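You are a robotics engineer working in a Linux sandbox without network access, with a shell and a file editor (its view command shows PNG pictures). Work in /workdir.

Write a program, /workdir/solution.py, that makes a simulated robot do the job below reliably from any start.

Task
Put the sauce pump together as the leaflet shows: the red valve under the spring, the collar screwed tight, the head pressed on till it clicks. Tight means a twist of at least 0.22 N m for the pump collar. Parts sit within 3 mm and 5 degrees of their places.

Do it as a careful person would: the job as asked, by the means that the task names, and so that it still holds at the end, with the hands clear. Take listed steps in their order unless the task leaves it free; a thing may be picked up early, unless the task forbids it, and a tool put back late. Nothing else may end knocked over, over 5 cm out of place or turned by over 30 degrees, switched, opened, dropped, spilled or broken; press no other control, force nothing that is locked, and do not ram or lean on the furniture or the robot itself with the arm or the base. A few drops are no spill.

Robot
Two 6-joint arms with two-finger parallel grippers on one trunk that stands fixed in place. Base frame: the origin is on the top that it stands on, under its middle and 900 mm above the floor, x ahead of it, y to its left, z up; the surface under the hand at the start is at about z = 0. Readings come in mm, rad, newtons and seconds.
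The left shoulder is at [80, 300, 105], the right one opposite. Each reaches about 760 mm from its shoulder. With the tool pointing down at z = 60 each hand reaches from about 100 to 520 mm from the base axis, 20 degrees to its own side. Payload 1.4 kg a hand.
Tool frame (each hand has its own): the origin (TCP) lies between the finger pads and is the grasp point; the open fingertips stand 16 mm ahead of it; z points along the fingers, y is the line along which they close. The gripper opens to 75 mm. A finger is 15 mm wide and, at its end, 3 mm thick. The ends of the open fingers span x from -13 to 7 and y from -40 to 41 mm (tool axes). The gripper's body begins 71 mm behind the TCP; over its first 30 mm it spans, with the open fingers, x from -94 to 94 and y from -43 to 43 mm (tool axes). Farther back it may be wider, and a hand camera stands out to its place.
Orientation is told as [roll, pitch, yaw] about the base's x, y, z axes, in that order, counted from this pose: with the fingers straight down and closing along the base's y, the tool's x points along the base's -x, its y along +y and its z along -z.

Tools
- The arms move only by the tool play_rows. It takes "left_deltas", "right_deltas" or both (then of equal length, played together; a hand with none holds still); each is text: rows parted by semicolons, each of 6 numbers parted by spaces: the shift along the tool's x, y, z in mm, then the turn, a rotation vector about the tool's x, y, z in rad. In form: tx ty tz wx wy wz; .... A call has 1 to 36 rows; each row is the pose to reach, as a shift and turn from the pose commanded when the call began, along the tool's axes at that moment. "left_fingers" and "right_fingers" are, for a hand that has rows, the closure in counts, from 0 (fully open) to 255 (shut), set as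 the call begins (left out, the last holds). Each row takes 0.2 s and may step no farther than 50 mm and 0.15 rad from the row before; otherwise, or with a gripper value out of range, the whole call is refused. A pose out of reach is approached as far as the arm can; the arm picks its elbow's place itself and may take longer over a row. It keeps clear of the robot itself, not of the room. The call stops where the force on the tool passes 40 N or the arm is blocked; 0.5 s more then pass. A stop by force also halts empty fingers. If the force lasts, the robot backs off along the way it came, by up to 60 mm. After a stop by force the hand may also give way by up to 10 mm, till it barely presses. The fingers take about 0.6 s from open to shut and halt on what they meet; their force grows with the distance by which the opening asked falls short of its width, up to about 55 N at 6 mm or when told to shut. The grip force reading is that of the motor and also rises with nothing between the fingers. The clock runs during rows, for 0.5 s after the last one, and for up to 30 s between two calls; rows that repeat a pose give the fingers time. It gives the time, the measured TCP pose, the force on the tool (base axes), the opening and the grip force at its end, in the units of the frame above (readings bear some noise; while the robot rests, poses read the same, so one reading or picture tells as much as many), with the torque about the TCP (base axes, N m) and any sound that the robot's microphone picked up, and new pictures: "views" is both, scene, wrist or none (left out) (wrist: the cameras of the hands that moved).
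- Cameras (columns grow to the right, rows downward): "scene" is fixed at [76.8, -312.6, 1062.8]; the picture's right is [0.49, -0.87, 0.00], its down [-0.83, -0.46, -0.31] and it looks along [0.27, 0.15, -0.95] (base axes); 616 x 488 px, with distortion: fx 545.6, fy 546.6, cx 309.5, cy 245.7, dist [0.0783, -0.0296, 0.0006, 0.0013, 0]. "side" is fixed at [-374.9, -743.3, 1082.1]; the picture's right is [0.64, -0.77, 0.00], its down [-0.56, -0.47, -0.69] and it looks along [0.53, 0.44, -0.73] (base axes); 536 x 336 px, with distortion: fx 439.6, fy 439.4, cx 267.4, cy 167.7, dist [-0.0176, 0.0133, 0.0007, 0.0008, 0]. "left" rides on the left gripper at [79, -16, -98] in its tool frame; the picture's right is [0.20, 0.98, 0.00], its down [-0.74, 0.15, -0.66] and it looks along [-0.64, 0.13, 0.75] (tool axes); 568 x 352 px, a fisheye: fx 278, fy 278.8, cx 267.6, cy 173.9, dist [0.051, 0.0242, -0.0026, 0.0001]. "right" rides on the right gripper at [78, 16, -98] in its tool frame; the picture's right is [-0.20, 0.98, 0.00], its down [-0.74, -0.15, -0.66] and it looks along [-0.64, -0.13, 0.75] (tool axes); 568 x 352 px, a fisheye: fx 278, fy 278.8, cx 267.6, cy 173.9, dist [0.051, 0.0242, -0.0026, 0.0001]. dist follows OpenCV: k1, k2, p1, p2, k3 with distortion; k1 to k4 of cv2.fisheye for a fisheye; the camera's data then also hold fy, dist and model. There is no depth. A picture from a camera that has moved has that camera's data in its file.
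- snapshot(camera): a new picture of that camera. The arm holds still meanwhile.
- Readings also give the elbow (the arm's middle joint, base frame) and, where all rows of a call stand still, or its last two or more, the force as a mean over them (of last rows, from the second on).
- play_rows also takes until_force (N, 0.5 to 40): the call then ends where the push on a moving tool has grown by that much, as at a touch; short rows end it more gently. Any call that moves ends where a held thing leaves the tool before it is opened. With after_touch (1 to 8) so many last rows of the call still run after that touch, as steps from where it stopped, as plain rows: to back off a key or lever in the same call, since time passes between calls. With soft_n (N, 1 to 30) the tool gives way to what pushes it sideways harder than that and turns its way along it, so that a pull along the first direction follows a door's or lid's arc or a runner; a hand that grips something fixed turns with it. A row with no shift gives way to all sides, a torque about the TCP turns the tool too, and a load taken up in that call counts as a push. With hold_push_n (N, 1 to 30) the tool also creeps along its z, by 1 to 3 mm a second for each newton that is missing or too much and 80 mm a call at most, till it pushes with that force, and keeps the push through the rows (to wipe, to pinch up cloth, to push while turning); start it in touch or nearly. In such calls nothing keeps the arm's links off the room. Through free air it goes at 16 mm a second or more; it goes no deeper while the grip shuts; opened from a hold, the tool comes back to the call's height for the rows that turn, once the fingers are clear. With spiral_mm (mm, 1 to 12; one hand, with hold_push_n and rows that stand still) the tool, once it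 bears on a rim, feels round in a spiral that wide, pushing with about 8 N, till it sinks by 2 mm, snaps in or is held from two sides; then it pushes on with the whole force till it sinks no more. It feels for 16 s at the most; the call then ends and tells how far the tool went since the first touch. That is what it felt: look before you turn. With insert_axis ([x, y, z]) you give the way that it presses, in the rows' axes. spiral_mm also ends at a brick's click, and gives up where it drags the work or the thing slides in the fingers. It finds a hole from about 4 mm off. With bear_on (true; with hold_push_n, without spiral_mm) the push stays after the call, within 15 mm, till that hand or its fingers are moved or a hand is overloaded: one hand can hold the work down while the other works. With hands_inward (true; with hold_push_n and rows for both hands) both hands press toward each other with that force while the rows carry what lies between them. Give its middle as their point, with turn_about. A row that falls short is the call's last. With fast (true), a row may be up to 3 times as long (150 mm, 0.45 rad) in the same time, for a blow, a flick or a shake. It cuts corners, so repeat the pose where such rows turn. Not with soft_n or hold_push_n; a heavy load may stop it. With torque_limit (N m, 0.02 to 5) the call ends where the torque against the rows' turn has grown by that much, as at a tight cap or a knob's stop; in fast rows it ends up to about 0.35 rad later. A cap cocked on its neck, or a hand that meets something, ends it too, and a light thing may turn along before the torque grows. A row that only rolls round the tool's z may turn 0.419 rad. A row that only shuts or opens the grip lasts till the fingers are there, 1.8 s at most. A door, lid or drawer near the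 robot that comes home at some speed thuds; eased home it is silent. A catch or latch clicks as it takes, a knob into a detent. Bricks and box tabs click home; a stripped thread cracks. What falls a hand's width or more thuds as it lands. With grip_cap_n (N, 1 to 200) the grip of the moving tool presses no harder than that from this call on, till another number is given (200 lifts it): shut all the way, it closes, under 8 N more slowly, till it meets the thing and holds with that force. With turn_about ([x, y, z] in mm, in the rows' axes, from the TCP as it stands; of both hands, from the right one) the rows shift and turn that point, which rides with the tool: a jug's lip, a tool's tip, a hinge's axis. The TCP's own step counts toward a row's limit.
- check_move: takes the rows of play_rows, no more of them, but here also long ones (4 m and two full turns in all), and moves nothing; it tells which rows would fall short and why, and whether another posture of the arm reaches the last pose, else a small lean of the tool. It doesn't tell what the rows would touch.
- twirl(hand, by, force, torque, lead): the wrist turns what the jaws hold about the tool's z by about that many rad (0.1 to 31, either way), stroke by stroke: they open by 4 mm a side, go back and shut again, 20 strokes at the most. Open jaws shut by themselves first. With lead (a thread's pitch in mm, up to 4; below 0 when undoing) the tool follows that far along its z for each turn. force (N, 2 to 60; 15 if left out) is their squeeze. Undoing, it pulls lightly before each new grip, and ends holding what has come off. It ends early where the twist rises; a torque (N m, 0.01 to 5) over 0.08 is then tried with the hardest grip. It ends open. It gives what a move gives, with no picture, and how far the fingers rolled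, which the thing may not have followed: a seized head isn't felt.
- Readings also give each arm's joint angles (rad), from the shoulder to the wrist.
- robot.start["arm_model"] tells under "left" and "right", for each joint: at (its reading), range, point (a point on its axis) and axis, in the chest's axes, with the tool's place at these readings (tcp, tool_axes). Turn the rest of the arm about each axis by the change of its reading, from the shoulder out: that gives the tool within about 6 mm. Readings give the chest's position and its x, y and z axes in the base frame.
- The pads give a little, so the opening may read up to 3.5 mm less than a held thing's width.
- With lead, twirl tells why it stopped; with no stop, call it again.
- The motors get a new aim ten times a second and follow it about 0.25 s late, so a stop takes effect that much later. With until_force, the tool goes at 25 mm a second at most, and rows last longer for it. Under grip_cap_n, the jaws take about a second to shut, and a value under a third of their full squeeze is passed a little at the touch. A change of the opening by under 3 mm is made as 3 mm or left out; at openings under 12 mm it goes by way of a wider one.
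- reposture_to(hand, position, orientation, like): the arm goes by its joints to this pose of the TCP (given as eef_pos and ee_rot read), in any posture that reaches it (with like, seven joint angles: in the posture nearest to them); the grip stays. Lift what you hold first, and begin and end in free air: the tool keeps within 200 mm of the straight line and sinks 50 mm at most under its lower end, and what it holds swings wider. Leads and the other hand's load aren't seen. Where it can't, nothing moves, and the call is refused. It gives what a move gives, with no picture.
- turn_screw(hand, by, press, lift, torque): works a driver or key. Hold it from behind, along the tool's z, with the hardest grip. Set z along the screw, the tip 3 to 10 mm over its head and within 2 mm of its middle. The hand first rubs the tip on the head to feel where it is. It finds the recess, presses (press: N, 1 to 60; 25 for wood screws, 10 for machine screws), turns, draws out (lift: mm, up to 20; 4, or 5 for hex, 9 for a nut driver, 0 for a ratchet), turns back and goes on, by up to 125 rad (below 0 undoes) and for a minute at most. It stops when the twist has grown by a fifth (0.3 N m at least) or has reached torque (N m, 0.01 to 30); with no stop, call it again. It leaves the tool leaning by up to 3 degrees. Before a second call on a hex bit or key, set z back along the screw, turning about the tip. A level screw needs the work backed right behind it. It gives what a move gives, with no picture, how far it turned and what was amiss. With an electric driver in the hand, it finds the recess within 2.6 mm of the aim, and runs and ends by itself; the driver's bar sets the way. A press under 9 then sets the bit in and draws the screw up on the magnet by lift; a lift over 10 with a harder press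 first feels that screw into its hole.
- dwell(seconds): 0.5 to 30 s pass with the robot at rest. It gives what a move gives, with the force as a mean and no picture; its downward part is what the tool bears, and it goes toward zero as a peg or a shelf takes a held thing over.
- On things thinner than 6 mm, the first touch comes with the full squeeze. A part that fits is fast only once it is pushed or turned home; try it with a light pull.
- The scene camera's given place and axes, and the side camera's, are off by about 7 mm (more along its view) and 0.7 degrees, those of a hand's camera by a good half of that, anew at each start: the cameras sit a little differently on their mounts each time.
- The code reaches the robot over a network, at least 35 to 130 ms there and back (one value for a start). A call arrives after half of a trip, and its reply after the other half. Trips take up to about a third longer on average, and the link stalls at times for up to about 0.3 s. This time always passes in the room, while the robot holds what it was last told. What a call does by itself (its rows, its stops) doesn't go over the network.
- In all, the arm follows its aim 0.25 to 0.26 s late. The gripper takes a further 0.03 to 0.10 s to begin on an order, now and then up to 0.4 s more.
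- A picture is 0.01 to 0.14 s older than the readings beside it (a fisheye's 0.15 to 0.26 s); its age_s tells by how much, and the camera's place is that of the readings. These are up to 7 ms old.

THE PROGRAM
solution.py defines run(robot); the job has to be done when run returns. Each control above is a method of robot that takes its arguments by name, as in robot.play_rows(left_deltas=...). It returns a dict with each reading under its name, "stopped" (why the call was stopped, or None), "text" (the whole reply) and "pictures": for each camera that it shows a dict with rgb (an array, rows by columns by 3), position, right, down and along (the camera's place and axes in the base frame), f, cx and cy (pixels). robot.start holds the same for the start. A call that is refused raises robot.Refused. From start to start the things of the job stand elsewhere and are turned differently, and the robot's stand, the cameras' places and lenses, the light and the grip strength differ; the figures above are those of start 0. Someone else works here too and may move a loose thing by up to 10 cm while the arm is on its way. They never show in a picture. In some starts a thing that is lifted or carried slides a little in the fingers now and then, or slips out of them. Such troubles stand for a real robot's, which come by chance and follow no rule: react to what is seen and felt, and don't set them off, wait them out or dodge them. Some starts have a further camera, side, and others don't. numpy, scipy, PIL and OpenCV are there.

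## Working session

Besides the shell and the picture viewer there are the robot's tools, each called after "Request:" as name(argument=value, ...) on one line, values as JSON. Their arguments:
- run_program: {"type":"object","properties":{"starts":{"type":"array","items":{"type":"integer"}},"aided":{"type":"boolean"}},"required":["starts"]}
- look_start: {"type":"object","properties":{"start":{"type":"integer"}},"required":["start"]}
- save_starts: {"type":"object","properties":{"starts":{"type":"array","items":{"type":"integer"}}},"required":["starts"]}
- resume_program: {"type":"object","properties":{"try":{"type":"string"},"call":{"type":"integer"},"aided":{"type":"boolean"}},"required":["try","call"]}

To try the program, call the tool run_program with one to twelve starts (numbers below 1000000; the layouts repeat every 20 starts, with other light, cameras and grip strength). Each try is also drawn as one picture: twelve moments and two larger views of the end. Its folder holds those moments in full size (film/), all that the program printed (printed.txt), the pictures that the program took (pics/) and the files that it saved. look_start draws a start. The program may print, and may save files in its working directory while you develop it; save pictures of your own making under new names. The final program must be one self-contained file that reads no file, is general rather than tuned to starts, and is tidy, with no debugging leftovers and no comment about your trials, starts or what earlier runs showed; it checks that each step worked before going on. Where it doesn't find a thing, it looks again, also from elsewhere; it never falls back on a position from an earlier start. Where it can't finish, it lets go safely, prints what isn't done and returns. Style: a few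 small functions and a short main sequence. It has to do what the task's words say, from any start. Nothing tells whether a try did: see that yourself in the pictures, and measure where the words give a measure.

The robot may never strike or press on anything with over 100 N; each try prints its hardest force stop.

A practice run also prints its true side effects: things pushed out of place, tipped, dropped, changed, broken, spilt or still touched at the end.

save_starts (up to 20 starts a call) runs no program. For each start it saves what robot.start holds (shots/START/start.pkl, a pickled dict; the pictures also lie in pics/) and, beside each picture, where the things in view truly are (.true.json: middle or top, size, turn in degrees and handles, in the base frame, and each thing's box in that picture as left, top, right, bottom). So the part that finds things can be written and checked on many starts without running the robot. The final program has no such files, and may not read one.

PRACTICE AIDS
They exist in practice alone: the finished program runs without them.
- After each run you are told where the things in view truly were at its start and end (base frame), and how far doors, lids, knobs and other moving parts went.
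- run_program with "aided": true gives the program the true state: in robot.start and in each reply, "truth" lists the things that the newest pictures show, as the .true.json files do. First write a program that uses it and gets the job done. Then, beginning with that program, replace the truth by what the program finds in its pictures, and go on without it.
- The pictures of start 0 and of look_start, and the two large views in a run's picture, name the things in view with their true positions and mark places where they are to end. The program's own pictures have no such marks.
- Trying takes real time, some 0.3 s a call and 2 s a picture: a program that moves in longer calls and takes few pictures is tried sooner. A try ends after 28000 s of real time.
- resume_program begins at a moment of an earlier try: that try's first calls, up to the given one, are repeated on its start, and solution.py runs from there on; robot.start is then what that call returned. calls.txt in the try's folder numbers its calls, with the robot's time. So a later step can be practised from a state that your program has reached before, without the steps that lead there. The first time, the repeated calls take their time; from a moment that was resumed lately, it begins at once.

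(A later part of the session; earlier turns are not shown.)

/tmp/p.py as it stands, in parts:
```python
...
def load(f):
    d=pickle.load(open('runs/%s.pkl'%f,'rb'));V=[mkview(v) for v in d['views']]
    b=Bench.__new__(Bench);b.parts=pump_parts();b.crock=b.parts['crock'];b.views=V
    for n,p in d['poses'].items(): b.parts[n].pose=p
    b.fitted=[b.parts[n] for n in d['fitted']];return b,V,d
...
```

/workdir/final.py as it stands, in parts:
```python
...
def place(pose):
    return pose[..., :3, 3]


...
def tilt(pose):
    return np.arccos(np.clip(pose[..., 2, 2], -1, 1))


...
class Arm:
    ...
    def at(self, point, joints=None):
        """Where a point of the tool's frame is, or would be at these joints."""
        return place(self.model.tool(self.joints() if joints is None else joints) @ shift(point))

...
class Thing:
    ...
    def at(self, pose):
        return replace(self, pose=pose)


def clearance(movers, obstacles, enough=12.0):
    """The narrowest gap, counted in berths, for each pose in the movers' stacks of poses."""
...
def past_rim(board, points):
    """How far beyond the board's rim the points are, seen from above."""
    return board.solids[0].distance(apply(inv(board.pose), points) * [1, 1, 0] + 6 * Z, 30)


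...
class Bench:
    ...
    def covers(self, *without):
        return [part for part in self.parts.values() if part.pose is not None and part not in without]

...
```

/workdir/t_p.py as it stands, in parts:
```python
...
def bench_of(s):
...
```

```bash
cd /workdir && cat src/c_see.py
```

```text
# ---------------------------------------------------------------- seeing

ANY = (-9, -8, 8, 9)
COLOURS = {  # for warmth, pinkness and brightness: where the likeness begins, is full, is still full, and ends
    "blue": ((-9, -8, -0.35, 0), ANY, ANY),
    "cream": ((0, 0.15, 0.44, 0.56), (-0.36, -0.24, -0.06, 0.03), (-0.9, -0.4, 8, 9)),
    "pale": ((-0.35, -0.1, 0.42, 0.56), (-0.36, -0.24, 0.06, 0.15), (-0.9, -0.4, 8, 9)),
    "white": ((-0.25, -0.03, 0.15, 0.33), (-0.2, -0.09, 0.02, 0.12), (-0.5, -0.05, 8, 9)),
    "red": (ANY, (0.2, 0.55, 8, 9), ANY),
    "yellow": (ANY, (-9, -8, -0.45, -0.22), ANY),
    "brown": ((0.03, 0.25, 8, 9), (-0.05, 0.06, 0.35, 0.55), (-9, -8, 0.1, 0.5)),
    "black": ((-0.42, -0.15, 0.17, 0.42), (-0.22, -0.09, 0.07, 0.17), (-9, -8, -0.25, 0.2)),
    "coil": ((-9, -8, 0.35, 0.7), (-0.3, -0.15, 0.08, 0.2), ANY),
    "hole": (ANY, ANY, (-9, -8, -2.5, 0.8)),
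    "steel": (ANY, ANY, ANY)}
STEPS = {"coil": 0.6, "hole": 0.12}  # these are told by a fall of their likeness across the edge


def blur(image, width):
    return cv2.GaussianBlur(image.astype(np.float32), (0, 0), width)


@lru_cache(maxsize=9)
def brightness(view):
    return (view.picture["rgb"].astype(np.float32) / 255) ** 1.5


@lru_cache(maxsize=32)
def likeness(view, colour):
    """For each pixel, from 0 to 1, how well it could be a surface of that colour; a coil is told by its glitter."""
    balanced = blur(view.picture["rgb"] * view.balance, 2.5 if colour == "coil" else 0.7)
    red, green, blue = np.moveaxis(np.log((balanced + 8) / 128), -1, 0)
    warmth = red - blue
    if colour == "black":  # it mirrors the blue board
        warmth = np.maximum(warmth, np.minimum(warmth + ramp(-green, 0.5, 1.5), 0))
    shares = [np.interp(measure, knots, (0, 1, 1, 0))
              for measure, knots in zip((warmth, red + blue - 2 * green, green), COLOURS[colour])]
    if colour == "coil":
        grey = blur(np.sqrt(view.picture["rgb"].mean(2) / 255), 0.5)
        closed, opened = (cv2.morphologyEx(grey, kind, np.ones((7, 7))) for kind in (cv2.MORPH_CLOSE, cv2.MORPH_OPEN))
        glitter = blur(closed - opened, 1)
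        shares.append(ramp(glitter + cv2.morphologyEx(glitter, cv2.MORPH_OPEN, np.ones((6, 6))), 0.04, 0.26))
    return np.prod(shares, axis=0).astype(np.float32)


def shown(view, points, covers):
    """Whether the points lie in the picture with none of the covers before them."""
    pixels, (rows, columns, _) = view.project(points), view.picture["rgb"].shape
    inside = (pixels > 3).all(-1) & (pixels < [columns - 4, rows - 4]).all(-1)
    for cover in covers + hands(view):
        inside[inside] = ~cover.hides(place(view.pose), points[inside])
    return inside


@dataclass
class Edges:
    """Points of a thing's outline in one picture: their places in the thing's frame, their pixels and outward normals,
    the length of outline that each stands for, and from 0 to 1 how much the picture looks like that edge at OFFSETS."""
    local: np.ndarray
    pixels: np.ndarray
    normals: np.ndarray
    lengths: np.ndarray
    signs: np.ndarray

    def moves(self, view, pose, camera=None):
        """By how many pixels each point moves outwards when the thing takes this pose."""
        return ((view.project(apply(pose, self.local), camera) - self.pixels) * self.normals).sum(-1)


def edge_signs(view, colour, pixels, normals, offsets):
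    lines, beside = pixels[:, None] + offsets[:, None] * normals[:, None], normals[:, None, ::-1] * [1, -1]
    inside, outside = (sample(likeness(view, colour), lines + k * normals[:, None]) for k in (-2, 2))
    gate = ramp(inside - outside, 0, STEPS[colour]) if colour in STEPS else inside * (1 - 0.6 * outside)
    image = likeness(view, colour) if colour == "coil" else brightness(view)
    profiles = sum(sample(image, lines + k * beside) for k in (-1, 0, 1)).reshape(*inside.shape, -1) / 3
    change = norm(np.gradient(profiles, 0.5, axis=1), axis=-1) / (norm(profiles, axis=-1) + 0.3)
    crest = cv2.dilate(np.nan_to_num(change), np.ones((1, 7)))
    return np.nan_to_num(gate * (change / (crest + 1e-6)) ** 2 * crest / (crest + 0.025))


def find_edges(view, thing, covers, offsets):
    found = [(np.zeros((0, 3)), np.zeros((0, 2)), np.zeros((0, 2)), np.zeros(0), np.zeros((0, len(offsets))))]
    for colour, local, outwards, along in thing.outline(place(view.pose)):
        points, outwards, along = apply(thing.pose, local), outwards @ thing.pose[:3, :3].T, along @ thing.pose[:3, :3].T
        kept = shown(view, points, covers) & shown(view, points + 1.5 * unit(outwards), covers)
        if kept.any():
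            pixels, normals = pixels_across(view, points[kept], outwards[kept], unit(along[kept]))
            lengths = norm(view.project((points + along)[kept]) - pixels, axis=1)
            found.append((local[kept], pixels, normals, lengths, edge_signs(view, colour, pixels, normals, offsets)))
    return Edges(*map(np.concatenate, zip(*found)))


def fit(views, thing, freedoms, covers, scales=(1, 0.3), slack=0.6):
    """The pose near the thing's own in which its outline best lies on edges in the pictures, and what share of it does.

    Each freedom is a row of shift and turn, in the thing's frame, by about which the pose may be off;
    the pictures may disagree by about slack mm."""
    random, best = np.random.default_rng(0), np.zeros(len(freedoms))
    for scale in scales:
        if not views:
            return thing.pose, 0.0
        poses = thing.pose @ from_row((best + 0.01 * np.eye(len(best) + 1, len(best), -1)) @ freedoms)
        nearest = min(norm(place(view.pose) - place(poses[0])) / view.picture["f"] for view in views)
        spread = max(norm(to_row(from_row(freedoms))[:, :3], axis=1).max(), 40 * abs(freedoms[:, 3:]).max())
        count = int(np.clip(5 * scale * spread / nearest, 10, 160))
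        edges = [find_edges(view, thing.at(poses[0]), covers, np.arange(-count, count + 1) / 2) for view in views]
        slopes = 200 * np.hstack([edge.moves(view, poses[1:]) for edge, view in zip(edges, views)]).astype(np.float32)
        lengths, signs = np.hstack([edge.lengths for edge in edges]), np.vstack([edge.signs for edge in edges])
        if lengths.sum() < 20:
            return poses[0], 0.0
        steps, middles = np.zeros((1, len(best))), np.arange(len(signs)) * signs.shape[1] + count + 0.5
        for noise in scale * 0.55 ** np.arange(7):
            width = max(0.25 * noise * np.median(norm(slopes, axis=0)), slack / nearest)
            soft = cv2.GaussianBlur(cv2.dilate(signs, np.ones((1, 2 * int(width) + 1))), (0, 1), width + 0.3)
            tries = steps[random.integers(len(steps), size=500)] + noise * random.normal(size=(500, len(best)))
            tries = np.vstack([steps, tries])
            totals = soft.take((middles + np.clip(tries.astype(np.float32) @ slopes, -count, count)).astype(int)) @ lengths
            order = np.argsort(1.5 * ((best + tries) ** 2).sum(1) - totals)[:15]
            steps = tries[order]
        best = best + steps[0]
    return thing.pose @ from_row(best @ freedoms), totals[order[0]] / (lengths.sum() + 30)


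def freedoms(shifts, turns, pivot=0 * Z, axes=np.eye(3)):
    """Shifts along three axes and turns about them in degrees, with the turns about the pivot; all in a thing's frame."""
    turned = np.array(turns)[:, None] * DEG * axes
    rows = np.block([[np.array(shifts)[:, None] * axes, 0 * axes], [np.cross(pivot, turned), turned]])
    return rows[rows.any(1)]


def glimpse(view, thing, point, covers, reach=3.0, sway=0.0):
    """The pose of a thing as this one picture shows it, and how well it fits; it may sway about a point of its own."""
    ray = unit(place(thing.pose @ shift(point)) - place(view.pose))
    across = unit(np.cross(Z, ray))
    axes = np.array([across, np.cross(ray, across), ray]) @ thing.pose[:3, :3]
    square, sways = thing.name in ("crock", "lid"), np.where(Z + (thing.name == "head"), sway, 0)
    loose = np.vstack([freedoms((reach, reach, 1 + square), sways, point, axes), freedoms(0 * Z, 1.5 * square * Z, point)])
    return fit([view], thing, loose, covers, (1, 0.4, 0.15), 0.2)


def outline_errors(view, thing, covers, spread):
    """Finds a thing's outline within about spread mm; returns its errors, in spreads, as a function of its and the camera's pose."""
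    reach = max(1.5, spread * view.picture["f"] / norm(place(thing.pose) - place(view.pose)))
    offsets = np.arange(-2 * reach - 2, 2 * reach + 2.1, 0.5)
    edges = find_edges(view, thing, covers, offsets)
    found, strength = strongest_step(edges.signs, offsets, reach)
    return lambda pose, camera: ramp(strength, 0.1, 0.5) / reach * (edges.moves(view, pose, camera) - found)


def fit_pair(views, things, looses, points, covers, wide=1.0, riding=False):
    """The poses of a part and of what it goes on that two pictures agree on, each with how well it fits.

    The looses are their freedoms, and the points lie where they matter. If riding, the part follows the other thing."""
    def state(x):
        own, other, camera = (from_row(some @ loose) for some, loose in zip(np.split(x, cuts), looses))
        poses = [things[0].pose @ own, things[1].pose @ other]
        poses[0] = poses[1] @ inv(things[1].pose) @ poses[0] if riding else poses[0]
        return poses, [views[0].pose, second @ camera]

    def residuals(x):
        poses, cameras = state(x)
        return 0.4 * np.concatenate([errors(poses[j], cameras[k]) for (k, j), errors in outlines.items()])

    looses = [*looses, freedoms((2.5, 2.5, 2.5), (0.3, 0.3, 0.3), 170 * Z)]
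    cuts, second, outlines = np.cumsum([len(loose) for loose in looses[:2]]), views[1].pose, {}
    x, scores = np.zeros(sum(map(len, looses))), np.zeros((2, 2))
    for reach, (k, j) in itertools.product((wide, 0.4), ((0, 1), (1, 1), (0, 0), (1, 0))):
        poses, cameras = state(x)
        views[1].move_to(cameras[1])
        around, sway = covers + [things[1 - j].at(poses[1 - j])], abs(looses[j][:, 3:]).max() / DEG
        seen, scores[k, j] = glimpse(views[k], things[j].at(poses[j]), points[j], around, reach * (1.5 + 1.5 * j), reach * sway)
        outlines[k, j] = outline_errors(views[k], things[j].at(seen), around, 0.7)
        x = robust_step(residuals, x)
    views[1].move_to(second)
    return [*zip(state(x)[0], scores.mean(0))]


def find_board(scene):
    points = np.transpose(grid(np.arange(50, 650, 5), np.arange(-650, 650, 5), [BOARD_TOP]))
    blue = np.nan_to_num(sample(likeness(scene, "blue"), scene.project(points))).reshape(120, -1)
    middle = points[cv2.blur(blue, (124, 52), borderType=cv2.BORDER_CONSTANT).argmax()]
    board = Thing("board", BOARD, shift(middle * [1, 1, 0]))
    pose, score = fit([scene], board, freedoms((25, 25, 15), (0, 0, 3)), [])
    if score < 0.15:
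        raise Trouble("the board is not in sight")
    return board.at(shift(-pose[2, 3] * Z) @ pose)


def past_rim(board, points):
    """How far beyond the board's rim the points are, seen from above."""
    return board.solids[0].distance(apply(inv(board.pose), points) * [1, 1, 0] + 6 * Z, 30)


def resting(part, pose, board):
    """The pose, raised or lowered until the part just lies on the board or beside it."""
    points, up = apply(pose, np.vstack([solid.skin for solid in part.solids])), board.pose[:3, 2]
    return shift((BOARD_TOP * (past_rim(board, points) < 0) - (points - place(board.pose)) @ up).max() * up) @ pose


def vacant(points, board, covers):
    """Whether there is room for a part at these points."""
    return np.min([cover.distance(points) for cover in covers + [Thing("behind", BEHIND, board.pose @ shift(-8 * X))]], axis=0) > 4


def likely_places(views, part, board, margin, covers):
    """Where over the board, or within a margin of it, the pictures agree on the part's colour; the best first."""
    body, step, votes = part.solids[0], 4, []
    size = np.ptp(body.corners, axis=0)
    xs, ys = (np.arange(-half, half, step) for half in board.solids[0].corners.max(0)[:2] + margin)
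    flat = apply(board.pose, np.transpose(grid(xs, ys, [0])))
    for height in np.linspace(size.min() / 2, BOARD_TOP + body.centre[2], 3):
        points = flat + height * Z
        seen = np.array([shown(view, points, covers) / norm(points - place(view.pose), axis=1) for view in views])
        likes = np.nan_to_num([sample(likeness(view, body.colour), view.project(points)) for view in views])
        share = ((seen * likes).sum(0) / (seen.sum(0) + 0.002)).reshape(-1, len(ys))
        votes.append(blur(share ** 2, size[0] / 5 / step) - 0.7 * blur(share ** 2, size[0] / step))
    votes = np.max(votes, axis=0)
    peaks = ((votes == cv2.dilate(votes, np.ones((int(size[0] / step) | 1,) * 2))) & (votes > 0.02)).ravel()
    peaks[peaks] = vacant(flat[peaks] + (BOARD_TOP + 7) * Z, board, covers)
    order = np.argsort(-votes.ravel()[peaks])
    return flat[peaks][order], votes.ravel()[peaks][order]


def best_views(views, point, covers, count):
    seeing = [view for view in views if shown(view, point[None], covers)[0]]
    return sorted(seeing, key=lambda view: norm(place(view.pose) - point) / view.picture["f"])[:count]


def ways_to_lie(part, point, board):
    """Poses in which a part may rest about here: upright, tipped over the board's rim, or on its side."""
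    around = np.arange(12) * 30 * DEG
    spins = turn(Z, around[:3] if part.name in ("crock", "lid") else around if part.name == "head" else around[:1])
    turns, size = [spins], np.ptp(part.solids[0].corners, axis=0)
    rim, ahead, left = past_rim(board, point + np.array([0 * X, X, Y]))
    if size[0] < 60 and size[2] < 30 and -5.9 < rim < size[0] / 2:
        turns.append(turn(unit(np.array([rim - left, ahead - rim, 0])), 24 * DEG) @ spins)
    if part.turns == 24:
        turns.append(turn(Z, around[:6] if part.reversible else around) @ turn(Y, (72 if size[2] > 60 else 90) * DEG))
    return [resting(part, shift(point) @ turned @ shift(-part.solids[0].centre), board) for turned in np.vstack(turns)]


def refit(views, part, pose, board, covers, reach=4.0):
    """Fits a part's pose to the nearest pictures. It is taken to lie flat unless it fits better aslant: a little
    better where it reaches over the board's rim, or else much better."""
    views, covers = best_views(views, place(pose @ shift(part.middle)), covers, 8), covers + [board]
    pose, score = fit(views, part.at(pose), freedoms([reach] * 3, (8, 8, 8 * (part.turns < 24)), part.middle), covers)
    level = turn(unit(np.cross(Z, pose[:3, 2])) @ pose[:3, :3], -wrap(tilt(pose), 90 * DEG))
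    flat = resting(part, pose @ shift(part.middle) @ level @ shift(-part.middle), board)
    spin = 5 * (part.turns < 24 or abs(flat[2, 2]) < 0.5)
    flat, flat_score = fit(views, part.at(flat), freedoms((reach / 2, reach / 2, 1), spin * Z, part.middle, flat[:3, :3]), covers)
    rim = past_rim(board, apply(pose, np.vstack([solid.corners for solid in part.solids])))
    score *= 0.9 if rim.min() < 3 and rim.max() > -3 else 0.75
    return (flat, flat_score) if flat_score > score else (pose, score)


def find(views, part, board, margin, covers):
    """Poses that the part may be in, each with how well it fits, the best first."""
    size = np.ptp(part.solids[0].corners, axis=0)
    places, votes = likely_places(views, part, board, margin, covers)
    loose, found = freedoms(np.clip(size / 4, 4, 25), (10, 10, 15 * (part.turns < 24)), part.middle), []
    for point, vote in zip(places[:8], votes):
        if vote < 0.25 * votes[0] or any(score > 0.47 for _, score in found):
            break
        near = best_views(views, point + (BOARD_TOP + part.middle[2]) * Z, covers, 5)
        rough = [fit(near, part.at(pose), loose, covers + [board], (1, 0.4)) for pose in ways_to_lie(part, point, board)]
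        fine = [refit(views, part, pose, board, covers, size.max() / 20 + 2) for pose, _ in best_first(rough)[:2]]
        pose, score = best_first(fine)[0]
        found.append((pose, score * (1 if vacant(place(pose @ shift([part.middle])), board, [])[0] else 0.5)))
    return best_first(found)


def find_near(views, part, poses, covers):
    """The best fit of a part near any of these poses."""
    loose = freedoms((2, 2, 4), (4, 4, 10 * (part.turns < 24)), part.middle)
    return best_first([fit(best_views(views, place(pose @ shift(part.length * Z)), covers, 6), part.at(pose), loose, covers)
                       for pose in poses])[0]


def best_first(fits):
    return sorted(fits, key=lambda result: -result[1])


def label_shares(views, crock, covers):
    """For each of the crock's four sides, how much of a dark label's border the pictures show there; NaN if they cannot."""
    around = unit(np.transpose(grid([0], np.linspace(-1, 1, 12), np.linspace(-1, 1, 12))))
    border, shares = around / abs(around).max(1, keepdims=True), []
    for side in crock.pose @ turn(Z, np.arange(4) * 90 * DEG):
        inner, outer = (apply(side, [57, 0, 53] + border * size) for size in ([0, 30, 18], [0, 44, 32]))
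        steps = [np.zeros(0)]
        for view in (view for view in views if unit(place(view.pose) - place(side @ shift(53 * Z))) @ side[:3, 0] > 0.3):
            inside, outside = (sample(blur(view.picture["rgb"][..., 1], 0.7), view.project(points)) for points in (inner, outer))
            steps.append(ramp(outside / (inside + 1), 1.15, 1.5)[shown(view, inner, covers) & shown(view, outer, covers)])
        shares.append(np.hstack(steps).mean() if len(np.hstack(steps)) > 70 else np.nan)
    return np.array(shares)
```

```bash
cd /workdir && cat > v.py <<'EOF'
import json,glob,numpy as np
for s in range(20):
    f=glob.glob(f'shots/{s}/pics/*scene.true.json')
    d=json.load(open(f[0]))
    th=d if isinstance(d,list) else d.get('things',d)
    for t in th:
        if t['name']=='sauce crock':
            m=np.array(t['centre'])
            print(s,m,t['yaw'],round(min(np.hypot(m[0]-60,m[1]-300),np.hypot(m[0]-60,m[1]+300))), round(np.hypot(m[0],m[1])))
d=json.load(open(glob.glob(f'shots/12/pics/*scene.true.json')[0]))
for t in (d if isinstance(d,list) else d.get('things',d)): print({k:v for k,v in t.items() if k!='box'})
EOF
python v.py; sed -n 120,200p exp.py; cat t_p.py; ls runs/049_start232 | head -30
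```

```text
0 [ 231. -177.   62.] 142.0 211 291
1 [310. -70.  62.] -90.0 340 318
2 [236.   4.  62.] -17.0 344 236
3 [ 343. -122.   62.] -19.0 334 364
4 [ 274. -208.   62.] -117.0 233 344
5 [ 351. -259.   62.] 98.0 294 436
6 [ 395. -165.   62.] 13.0 361 428
7 [323.  20.  62.] -90.0 384 324
8 [ 318. -240.   62.] 165.0 265 398
9 [ 279. -126.   62.] 98.0 280 306
10 [ 218. -114.   62.] -70.0 244 246
11 [346. -62.  62.] 120.0 372 352
12 [ 191. -205.   60.] 85.0 162 280
13 [307.  19.  62.] -90.0 374 308
14 [336. -98.  62.] -175.0 342 350
15 [298.  22.  62.] -89.0 366 299
16 [ 313. -236.   62.] -53.0 261 392
17 [241.  35.  62.] -68.0 321 244
18 [255. 120.  62.] 24.0 265 282
19 [261.  34.  62.] 159.0 333 263
{'name': 'sauce crock', 'centre': [191.0, -205.0, 60.0], 'size': [112.0, 112.0, 100.0], 'yaw': 85.0, 'tilt': 11, 'foot_top_z': [0.0, 121.0]}
{'name': 'crock lid', 'centre': [275.0, 108.0, 25.0], 'size': [114.0, 114.0, 26.0], 'yaw': -22.0, 'tilt': 0, 'foot_top_z': [12.0, 38.0]}
{'name': 'pump barrel', 'centre': [321.0, -33.0, 60.0], 'size': [35.0, 35.0, 96.0], 'yaw': 81.0, 'tilt': 0, 'foot_top_z': [12.0, 108.0]}
{'name': 'foot valve', 'centre': [496.0, 134.0, 8.0], 'size': [21.0, 21.0, 16.0], 'yaw': -56.0, 'tilt': 180, 'foot_top_z': [0.0, 16.0]}
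{'name': 'return spring', 'centre': [500.0, -31.0, 9.0], 'size': [20.0, 20.0, 46.0], 'yaw': -96.0, 'tilt': 90, 'foot_top_z': [-4.0, 22.0]}
{'name': 'pump plunger', 'centre': [410.0, -195.0, 60.0], 'size': [21.0, 21.0, 95.0], 'yaw': -90.0, 'tilt': 0, 'foot_top_z': [12.0, 107.0]}
{'name': 'portion ring', 'centre': [302.0, -232.0, 18.0], 'size': [24.0, 24.0, 12.0], 'yaw': 13.0, 'tilt': 0, 'foot_top_z': [12.0, 24.0]}
{'name': 'portion ring', 'centre': [313.0, -284.0, 18.0], 'size': [24.0, 24.0, 12.0], 'yaw': 144.0, 'tilt': 0, 'foot_top_z': [12.0, 24.0]}
{'name': 'pump collar', 'centre': [353.0, -96.0, 25.0], 'size': [46.0, 46.0, 26.0], 'yaw': 11.0, 'tilt': 0, 'foot_top_z': [12.0, 38.0]}
{'name': 'pump head', 'centre': [444.0, -321.0, 24.0], 'size': [34.0, 82.0, 24.0], 'yaw': 34.0, 'tilt': 0, 'foot_top_z': [12.0, 37.0]}
{'name': 'roasted bean jar', 'centre': [410.0, 300.0, 50.0], 'size': [80.0, 80.0, 100.0], 'yaw': -90.0, 'tilt': 0, 'foot_top_z': [0.0, 100.0]}
{'name': 'cup of grounds', 'centre': [370.0, 430.0, 33.0], 'size': [60.0, 57.0, 65.0], 'yaw': -90.0, 'tilt': 0, 'foot_top_z': [0.0, 65.0]}
{'name': 'print key', 'centre': [593.0, -210.0, 79.0], 'handles': [[593.0, -210.0, 82.0]], 'moves': 'slides', 'axis': [0.0, 0.0, -1.0], 'now': -0.0, 'shut_open': [0.0, 3.0]}
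{'name': 'probe thermometer', 'centre': [249.0, 393.0, 9.0], 'size': [215.0, 32.0, 18.0], 'yaw': -100.0, 'tilt': 0, 'foot_top_z': [0.0, 18.0]}
{'name': 'sauce pump leaflet', 'centre': [636.0, 173.0, 133.0], 'size': [420.0, 193.0, 265.0], 'yaw': -83.0, 'tilt': 0, 'foot_top_z': [0.0, 265.0]}
{'name': 'pump drying board', 'centre': [335.0, -70.0, 14.0], 'size': [620.0, 260.0, 28.0], 'yaw': -90.0, 'tilt': 0, 'foot_top_z': [0.0, 28.0]}
        L=inv(r[1])@r[0];log('LID',scs(),place(L),'t%.1f y%.1f'%(tilt(L)/DEG,yaw(L)/DEG),rel(b.parts['lid']),'stand',vs(b.crock,r[1])[-42:]);V=b.views[-2:]
        cv2.imwrite('s%04d_LID.jpg'%S.spy.n,mont([overlay(v,[b.parts['lid'].at(r[0]),b.crock.at(r[1])],place(r[1]@shift(80*Z)),105,300) for v in V],2));dump(b,'k%04d.pkl'%S.spy.n,False,V=[slim(v) for v in V],pre=S.pre3,floor=b.floor)
    hook(Bench,'find_lid',lid_,lambda b:(setattr(S,'R',[]),setattr(S,'pre3',{n:q.pose for n,q in b.parts.items()})))
    def spout_(r,b,h):
        L=inv(b.parts['lid'].pose)@h.pose;V=b.views[-2:];log('SPOUT',scs(),'y%.1f'%(yaw(L)/DEG),rel(h),'L'+rel(b.parts['lid'])[4:],'down',[int(np.arcsin(unit(place(v.pose-h.pose))[2])/DEG) for v in V])
        dump(b,'p%04d.pkl'%S.spy.n,False,V=[slim(v) for v in V],pre=S.pre4)
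    hook(dev,'find_spout',spout_,lambda b,h:(setattr(S,'R0',S.R),setattr(S,'R',[]),setattr(S,'pre4',h.pose),log('side y%.1f'%(yaw(inv(b.crock.pose)@h.pose)/DEG))))
    hook(Bench,'can_watch',lambda r,*a:r or log('cannot watch'))
    hook(Bench,'find_pump',lambda r,b:log('pump',vs(b.crock)))
    def appr(r,b,arm,tool,t,c,p):
        v,t,(m,sc),p,c=G[-1];cv2.imwrite('s%04d_app.jpg'%S.spy.n,overlay(v,[t.at(m)],place(t.pose@shift(p)),60,300,c));log('approach',arm.name,t.name,sc,place(r))
    hook(dev,'approach',appr)
    for n in('bring','press','push_again','free_hands','set_down'): hook(dev,n,before=lambda b,*a,n=n:(log(n.upper()),limit(n),n in('press','push_again') and dump(b,'b%04d_%s.pkl'%(S.spy.n,n),False)))
    hook(Bench,'survey_again',before=lambda b,p:(log('SURVEY'),setattr(S,'pre2',{n:q.pose for n,q in b.parts.items()})))
    hook(Bench,'locate',before=lambda b,p,hints=(),**k:S.spy.n>150 and dump(b,'l%04d_%s.pkl'%(S.spy.n,p.name.replace(' ','')),hints=hints,pre=getattr(S,'pre2',0)))
    hook(dev,'refit',lambda r,V,p,*a:S.depth<3 and S.spy.n>150 and log('refit',p.name,r[1]))
    hook(dev,'screw_tight',before=lambda b,p:dump(b,'b%04d_screw.pkl'%S.spy.n,False))
    def twist(r,rig,c,**k):
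        if getattr(S,'tw',0):
            a=rig.arms['left' if 'left_deltas' in k else 'right'];log('twist',a.reading('torque').round(2).tolist(),'yaw %.0f z %.1f'%(yaw(a.pose())/DEG,a.at(PINCH)[2]),a.reading('ft_force'))
    hook(Rig,'call',twist);hook(dev,'turn_stroke',lambda *a:setattr(S,'tw',0),lambda *a:setattr(S,'tw',1))
    hook(Arm,'arrive',lambda r,a,p,t,o=0:log('arrive %.0f'%o,a.at(p)-t+o*a.rig.up,'F %.0f'%a.push()))
    hook(dev,'enter',lambda r,*a:log('ENTER',r))
    hook(Arm,'wiggle',lambda r,a,p,*rad:log('wiggle',rad,a.at(p)-S.p,a.reading('ft_force')),lambda a,p,*k:setattr(S,'p',a.at(p)))
    hook(dev,'plan_carry',lambda r,b,p:log('plan',p.name,r[1],r[0].arm.name,'score',r[0].score,'lean %.0f h %.0f end t%.0f'%(np.arccos(-r[0].tool[2,2])/DEG,place(r[0].tool@shift(PINCH))[2],tilt(r[0].end)/DEG),vs(p)))
    hook(dev,'close_on',lambda r,arm,t,w:log('closed',arm.opening(),w))
    hook(dev,'mount',before=lambda b,p,*a:(dump(b,'b%04d_%s.pkl'%(S.spy.n,p.name.replace(' ',''))),log('MOUNT',p.name,'cpu %.0f t %.0f mem %d'%(time.process_time(),S.spy.t,resource.getrusage(0).ru_maxrss/1000))))
    hook(dev,'insert',before=lambda b,a,e:dump(b,'b%04d_insert.pkl'%S.spy.n,False,spin=e))
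    hook(Arm,'lower',lambda r,arm,goal,point,force,*a:log('lower f%.0f left %.1f maxF %.0f'%(force,r,S.F),arm.reading('ft_force'),'off',(place(arm.pose()@shift(point))-place(goal@shift(point)))[:2]),lambda *a:setattr(S,'F',0))
    hook(Arm,'push',lambda r,a:setattr(S,'F',max(getattr(S,'F',0),r)))
    hook(Bench,'locate',lambda r,b,p,*a,**k:log('located',p.name,vs(p)))
    hook(dev,'find',lambda r,V,p,*a:log('find',p.name,[(place(q)[:2].round().tolist(),round(float(s),2)) for q,s in r[:3]]))
    hook(Bench,'find_label',lambda r,b:log('label',vs(b.crock)))
    hook(dev,'label_shares',lambda r,*a:log('shares',(r*10).round()))
    hook(dev,'screw_tight',lambda r,b,p:log('screwed',r.reading('torque')))
    init=Trouble.__init__;Trouble.__init__=lambda s,m:(init(s,m),log('TROUBLE',m))[0]
def verdict(b):
    for c in('scene','left','right'): b.rig.look(c)
    if S.spy.truth: log('END',*['%s %s;'%(n,rel(p)[5:]) for n,p in b.parts.items() if p.pose is not None and n!='crock'])

def calls(run):
    f=open('/workdir/runs/%s/calls.pkl'%run,'rb');L=[]
    while True:
        try: L.append(pickle.load(f))
        except EOFError: return L
def pic_of(run,n):
    k=[c[0] for c in calls(run) if c[1]=='snapshot'].index(n)
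    return [f for f in sorted(glob.glob('/workdir/runs/%s/pics/*.png'%run),key=lambda f:int(f.split('/')[-1].split('_')[0])) if '/000_' not in f][k]
# offline: find all parts in stored views of 20..39 (cached), then plan all carries
from t_col import *
from t_f import pick,err
from multiprocessing import Pool
ORDER=['crock','lid','barrel','collar','head','first ring','second ring','valve','spring']
def bench_of(s):
    V,st=load(s);b=Bench(Fake(pickle.load(open('shots/%d/start.pkl'%(s%20),'rb'))));b.board=Thing('board',BOARD,st['board']);b.fixtures=fixtures(b.board)
    for n,a in b.rig.arms.items():
        m=st['models'][n];a.drawn_mount=m[0];a.model=ArmModel(a.side,m[0],m[1]);a.read_joints=parked(a)
    f='v/poses%d.pkl'%s
    if not os.path.exists(f):
        V=pick(V,s);b.parts['plunger'].pose=b.board.pose@shift(PLUNGER_SOCKET);sc={}
        for n in ORDER:
            r=find(V,b.parts[n],b.board,90,b.covers());b.parts[n].pose,sc[n]=r[0]
        pickle.dump(({n:p.pose for n,p in b.parts.items()},sc),open(f,'wb'))
    P,sc=pickle.load(open(f,'rb'))
    for n,p in P.items(): b.parts[n].pose=p
    g=gauge(st);bad=[]
    for n in ORDER:
        p=b.parts[n];e=min((err(p,p.pose,t,g) for t in(st['truth']['rings'] if 'ring' in n.split() else [tru(st,n)])),key=lambda e:norm(e[0]))
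        if norm(e[0])>6 or abs(e[1])>8: bad.append('%s(%.2f) %.0fmm %.0fdeg'%(n,sc[n],norm(e[0]),e[1]))
    return b,bad
def one(s):
    b,bad=bench_of(s);out=[]
    for p in list(b.parts.values())[1:]:
        t0=time.process_time();txt='';[a.mishaps.clear() for a in b.arms]
        try:
            for k in range(3):
                c,ok=plan_watched(b,p);txt+='%s%.0f/%.0f%s'%(c.arm.name[0],c.score,np.arccos(-c.tool[2,2])/DEG,'' if ok else '>%.0f>'%(tilt(c.end)/DEG))
                if ok: break
                p.pose=c.end if tilt(c.end)>1 else resting(p,shift(place(c.end))@turn(Z,yaw(c.end)),b.board)
        except Trouble as e: txt+='FAIL t%.0f'%(tilt(p.pose)/DEG)
        out.append('%s %s%s'%(p.name[:3],txt,' (%.0fs)'%(time.process_time()-t0) if time.process_time()-t0>6 else ''));p.pose=b.crock.pose@shift(p.seat*Z);b.fitted.append(p)
    print(s,'; '.join(out),bad or '',flush=True)
if __name__=='__main__': Pool(2).map(one,eval(sys.argv[1]),1)
b0062_lid.pkl
b0075_insert.pkl
b0425_insert.pkl
b0461_barrel.pkl
calls.pkl
calls.txt
film
film.png
l0415_lid.pkl
l0493_barrel.pkl
l0523_barrel.pkl
l0553_barrel.pkl
l0583_barrel.pkl
l0614_barrel.pkl
l0645_barrel.pkl
l0675_barrel.pkl
l0708_barrel.pkl
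l0740_barrel.pkl
l0772_barrel.pkl
l0802_barrel.pkl
l0833_barrel.pkl
log.txt
pics
printed.txt
s0069_app.jpg
s0080.pkl
s0080_lid.jpg
s0084.pkl
s0084_lid.jpg
s0087.pkl
```

View /workdir/shots/12/pics/000_scene.png

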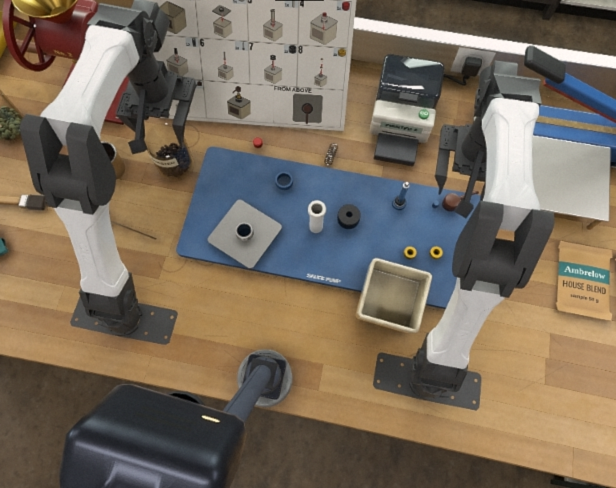

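```bash
cd /workdir && grep -c "cannot watch" runs/049_*/log.txt; grep -c "cannot watch" runs/048_*/log.txt 2>/dev/null; cat > v.py <<'EOF'
from t_p import *
for s in range(20,40):
    b,bad=bench_of(s)
    c=b.crock.pose
    print(s,place(c).round(),'tilt %.1f'%(tilt(c)/DEG),'inside %.0f'%-past_rim(b.board,place(c)[None])[0],bad)
EOF
python v.py; grep -h "END" runs/049_*/log.txt | cut -c1-420 | awk 'NR%2==0'
```

```text
runs/049_start220/log.txt:0
runs/049_start222/log.txt:0
runs/049_start223/log.txt:0
runs/049_start228/log.txt:0
runs/049_start230/log.txt:0
runs/049_start232/log.txt:8
runs/049_start233/log.txt:0
runs/049_start235/log.txt:0
runs/049_start236/log.txt:0
runs/049_start239/log.txt:0
runs/048_start200/log.txt:0
runs/048_start201/log.txt:0
runs/048_start202/log.txt:0
runs/048_start204/log.txt:0
runs/048_start205/log.txt:0
runs/048_start209/log.txt:0
runs/048_start211/log.txt:0
runs/048_start212/log.txt:6
runs/048_start214/log.txt:0
runs/048_start217/log.txt:0
20 [ 233. -177.   15.] tilt 0.0 inside 6 ['head(0.20) 44mm 0deg']
21 [312. -68.  13.] tilt 0.0 inside 6 []
22 [237.   4.  14.] tilt 0.0 inside 6 []
23 [ 344. -122.   13.] tilt 0.0 inside 6 []
24 [ 275. -208.   14.] tilt 0.0 inside 6 ['barrel(0.31) 10mm 1deg']
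25 [ 351. -259.   14.] tilt 0.0 inside 6 []
26 [ 397. -166.   12.] tilt 0.0 inside 6 []
27 [324.  19.  13.] tilt 0.0 inside 6 []
28 [ 320. -239.   13.] tilt 0.0 inside 6 []
29 [ 281. -126.   14.] tilt 0.0 inside 6 []
30 [ 219. -115.   14.] tilt 0.0 inside 6 []
31 [348. -62.  13.] tilt 0.0 inside 6 []
32 [ 197. -204.   16.] tilt 9.2 inside -5 []
33 [310.  20.  12.] tilt 0.0 inside 6 []
34 [337. -98.  13.] tilt 0.0 inside 6 []
35 [299.  22.  13.] tilt 0.0 inside 6 []
36 [ 314. -236.   13.] tilt 0.0 inside 6 ['head(0.34) 11mm 3deg']
37 [242.  35.  14.] tilt 0.0 inside 6 []
38 [256. 120.  14.] tilt 0.8 inside 6 []
39 [262.  34.  14.] tilt 0.0 inside 6 []
 879 END lid [ 0.  0. 94.] t0 dy0; barrel [ 1.  1. 34.] t0 dy34; valve [ 1.  1. 40.] t180 dy94; spring [ 2.  0. 56.] t0 dy38; plunger [  1.   0. 102.] t0 dy106; collar [  0.   0. 108.] t0 dy-107; first ring [  1.   0. 134.] t0 dy-121; second ring [  1.   0. 146.] t0 dy68; head [  0.   0. 189.] t3 dy0;
 852 END lid [-1. -1. 94.] t0 dy0; barrel [ 0.  0. 34.] t0 dy-46; valve [ 0.  0. 40.] t0 dy-12; spring [ 1.  0. 56.] t0 dy-66; plunger [  0.   0. 102.] t0 dy-119; collar [ -1.  -1. 108.] t0 dy59; first ring [  0.  -1. 134.] t0 dy120; second ring [  0.  -1. 146.] t180 dy-32; head [ -1.  -1. 187.] t3 dy1;
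 963 END lid [ 0.  1. 94.] t0 dy0; barrel [ 1.  0. 34.] t0 dy-2; valve [ 1.  0. 40.] t0 dy-28; spring [ 2.  0. 56.] t180 dy38; plunger [  0.   1. 102.] t0 dy-121; collar [  0.   1. 108.] t0 dy-162; first ring [  0.   1. 134.] t0 dy44; second ring [  0.   1. 146.] t0 dy-140; head [ -0.   1. 188.] t1 dy0;
 997 END lid [ 1. -1. 94.] t0 dy0; barrel [ 1.  0. 34.] t0 dy-148; valve [ 1. -1. 40.] t0 dy-80; spring [ 2. -1. 56.] t0 dy-179; plunger [  0.   0. 102.] t0 dy61; collar [  1.  -1. 108.] t0 dy12; first ring [  1.   0. 134.] t0 dy-93; second ring [  1.   0. 146.] t180 dy40; head [  1.  -0. 189.] t2 dy0;
1210 END lid [ 1.  0. 94.] t0 dy-1; barrel [ 1.  0. 34.] t0 dy176; valve [ 1.  0. 40.] t0 dy29; spring [ 2.  0. 56.] t0 dy-145; plunger [  0.   0. 102.] t0 dy-77; collar [  1.   0. 108.] t0 dy133; first ring [  1.   0. 134.] t0 dy119; second ring [  1.   0. 146.] t0 dy-133; head [ -0.  -1. 188.] t3 dy0;
 845 END lid [-11.  -7.  96.] t11 dy-1; barrel [ 87. 310.   2.] t0 dy37; valve [308. 340. -10.] t180 dy-144; spring [312. 175. -24.] t90 dy176; plunger [223.  11.   2.] t0 dy-178; collar [166. 110.   2.] t0 dy-77; first ring [115. -26.   2.] t0 dy-75; second ring [126. -78.   2.] t0 dy56; head [243. -95.   2.] t0 dy-54;
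 985 END lid [ 1.  0. 94.] t0 dy0; barrel [ 1.  0. 34.] t0 dy144; valve [ 1.  0. 40.] t0 dy127; spring [ 1.  0. 56.] t0 dy-146; plunger [  1.   0. 102.] t0 dy-45; collar [  1.   0. 108.] t0 dy-180; first ring [  1.   0. 134.] t0 dy84; second ring [  1.   1. 146.] t0 dy75; head [  1.  -0. 188.] t2 dy2;
1038 END lid [ 1.  1. 94.] t0 dy0; barrel [ 0.  1. 34.] t0 dy105; valve [ 0.  1. 40.] t0 dy21; spring [ 0.  1. 56.] t180 dy22; plunger [  0.   1. 102.] t0 dy-32; collar [  1.   1. 108.] t0 dy65; first ring [  1.   1. 134.] t0 dy28; second ring [  1.   1. 146.] t180 dy-134; head [ -0.   0. 188.] t2 dy0;
 920 END lid [ 0.  0. 94.] t0 dy1; barrel [ 0.  1. 34.] t0 dy90; valve [ 0.  1. 40.] t0 dy164; spring [ 1.  1. 56.] t0 dy-177; plunger [  0.   1. 102.] t0 dy-77; collar [  0.   0. 108.] t0 dy-50; first ring [  0.   1. 134.] t0 dy177; second ring [  0.   1. 146.] t0 dy157; head [ -0.  -0. 187.] t4 dy1;
 827 END lid [ 0.  1. 94.] t0 dy0; barrel [ 0.  1. 34.] t0 dy-127; valve [ 0.  1. 40.] t0 dy-149; spring [-1.  1. 56.] t0 dy-2; plunger [  0.   1. 102.] t0 dy59; collar [  0.   1. 108.] t0 dy-61; first ring [  0.   1. 134.] t0 dy104; second ring [  1.   1. 146.] t0 dy179; head [  0.   1. 190.] t3 dy0;
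```

```bash
cd /workdir && cat > v.py <<'EOF'
from t_p import *
for s in range(20,40):
    b,bad=bench_of(s)
    c=b.crock.pose
    L=place(inv(b.board.pose)@c)
    print(s,L.round(),'inside %.0f'%min(130-abs(L[0]),310-abs(L[1])),'gap %.0f'%clearance([b.crock.at(c[None])],b.covers(b.crock),60.)[0])
EOF
python v.py; cat ed.py; cat build.py
```

```text
20 [-50.  -7.  15.] inside 80 gap 60
21 [-24.   1.  13.] inside 106 gap 32
22 [-75. -12.  14.] inside 55 gap 55
23 [10. -1. 13.] inside 120 gap 32
24 [-53. -74.  14.] inside 77 gap 37
25 [ 20. -34.  14.] inside 110 gap 30
26 [61.  5. 12.] inside 69 gap 50
27 [-24.   0.  13.] inside 106 gap 34
28 [-15. -18.  13.] inside 115 gap 38
29 [-54. -59.  14.] inside 76 gap 60
30 [-65. -44.  14.] inside 65 gap 39
31 [14.  9. 13.] inside 116 gap 41
32 [-135. -135.   16.] inside -5 gap 40
33 [-24.   1.  12.] inside 106 gap 46
34 [-8. 31. 13.] inside 122 gap 46
35 [-23.   0.  13.] inside 107 gap 20
36 [-6. -5. 13.] inside 124 gap 23
37 [-92.   6.  14.] inside 38 gap 24
38 [-79.  -1.  14.] inside 51 gap 60
39 [-89. -94.  14.] inside 41 gap 37
def edit(p,*pairs):
    s=open(p).read()
    for a,b in pairs:
        assert a in s,(p,a);s=s.replace(a,b)
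    open(p,'w').write(s)
def cut(p,a,b,new):
    s=open(p).read();i=s.index(a);j=s.index(b,i) if b else len(s);open(p,'w').write(s[:i]+new+s[j:])
# joins src/*.py into final.py and checks it for unused names
import glob,ast,re,sys
t="\n\n\n".join(open(f).read().strip("\n") for f in sorted(glob.glob('/workdir/src/*.py')))+"\n"
open('/workdir/final.py','w').write(t)
tree=ast.parse(t);names=set()
for n in ast.walk(tree):
    if isinstance(n,(ast.FunctionDef,ast.ClassDef)): names.add(n.name)
    if isinstance(n,ast.Name) and isinstance(n.ctx,ast.Store): names.add(n.id)
    if isinstance(n,ast.Attribute) and isinstance(n.ctx,ast.Store): names.add(n.attr)
    if isinstance(n,ast.alias): names.add(n.asname or n.name)
    if isinstance(n,ast.arg): names.add(n.arg)
loads={n.id for n in ast.walk(tree) if isinstance(n,ast.Name) and isinstance(n.ctx,ast.Load)}|{n.attr for n in ast.walk(tree) if isinstance(n,ast.Attribute) and isinstance(n.ctx,ast.Load)}
print('unused',sorted(names-loads));import builtins
print('undefined',sorted({n.id for n in ast.walk(tree) if isinstance(n,ast.Name)}-names-set(dir(builtins))-{h.name for h in ast.walk(tree) if isinstance(h,ast.ExceptHandler)}))
top=[n.name for n in tree.body if isinstance(n,(ast.FunctionDef,ast.ClassDef))];print('twice',{n for n in top if top.count(n)>1})
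print(len(t.split('\n')),'lines; longest',max(map(len,t.split('\n'))),sum(len(l)>130 for l in t.split('\n')))
```

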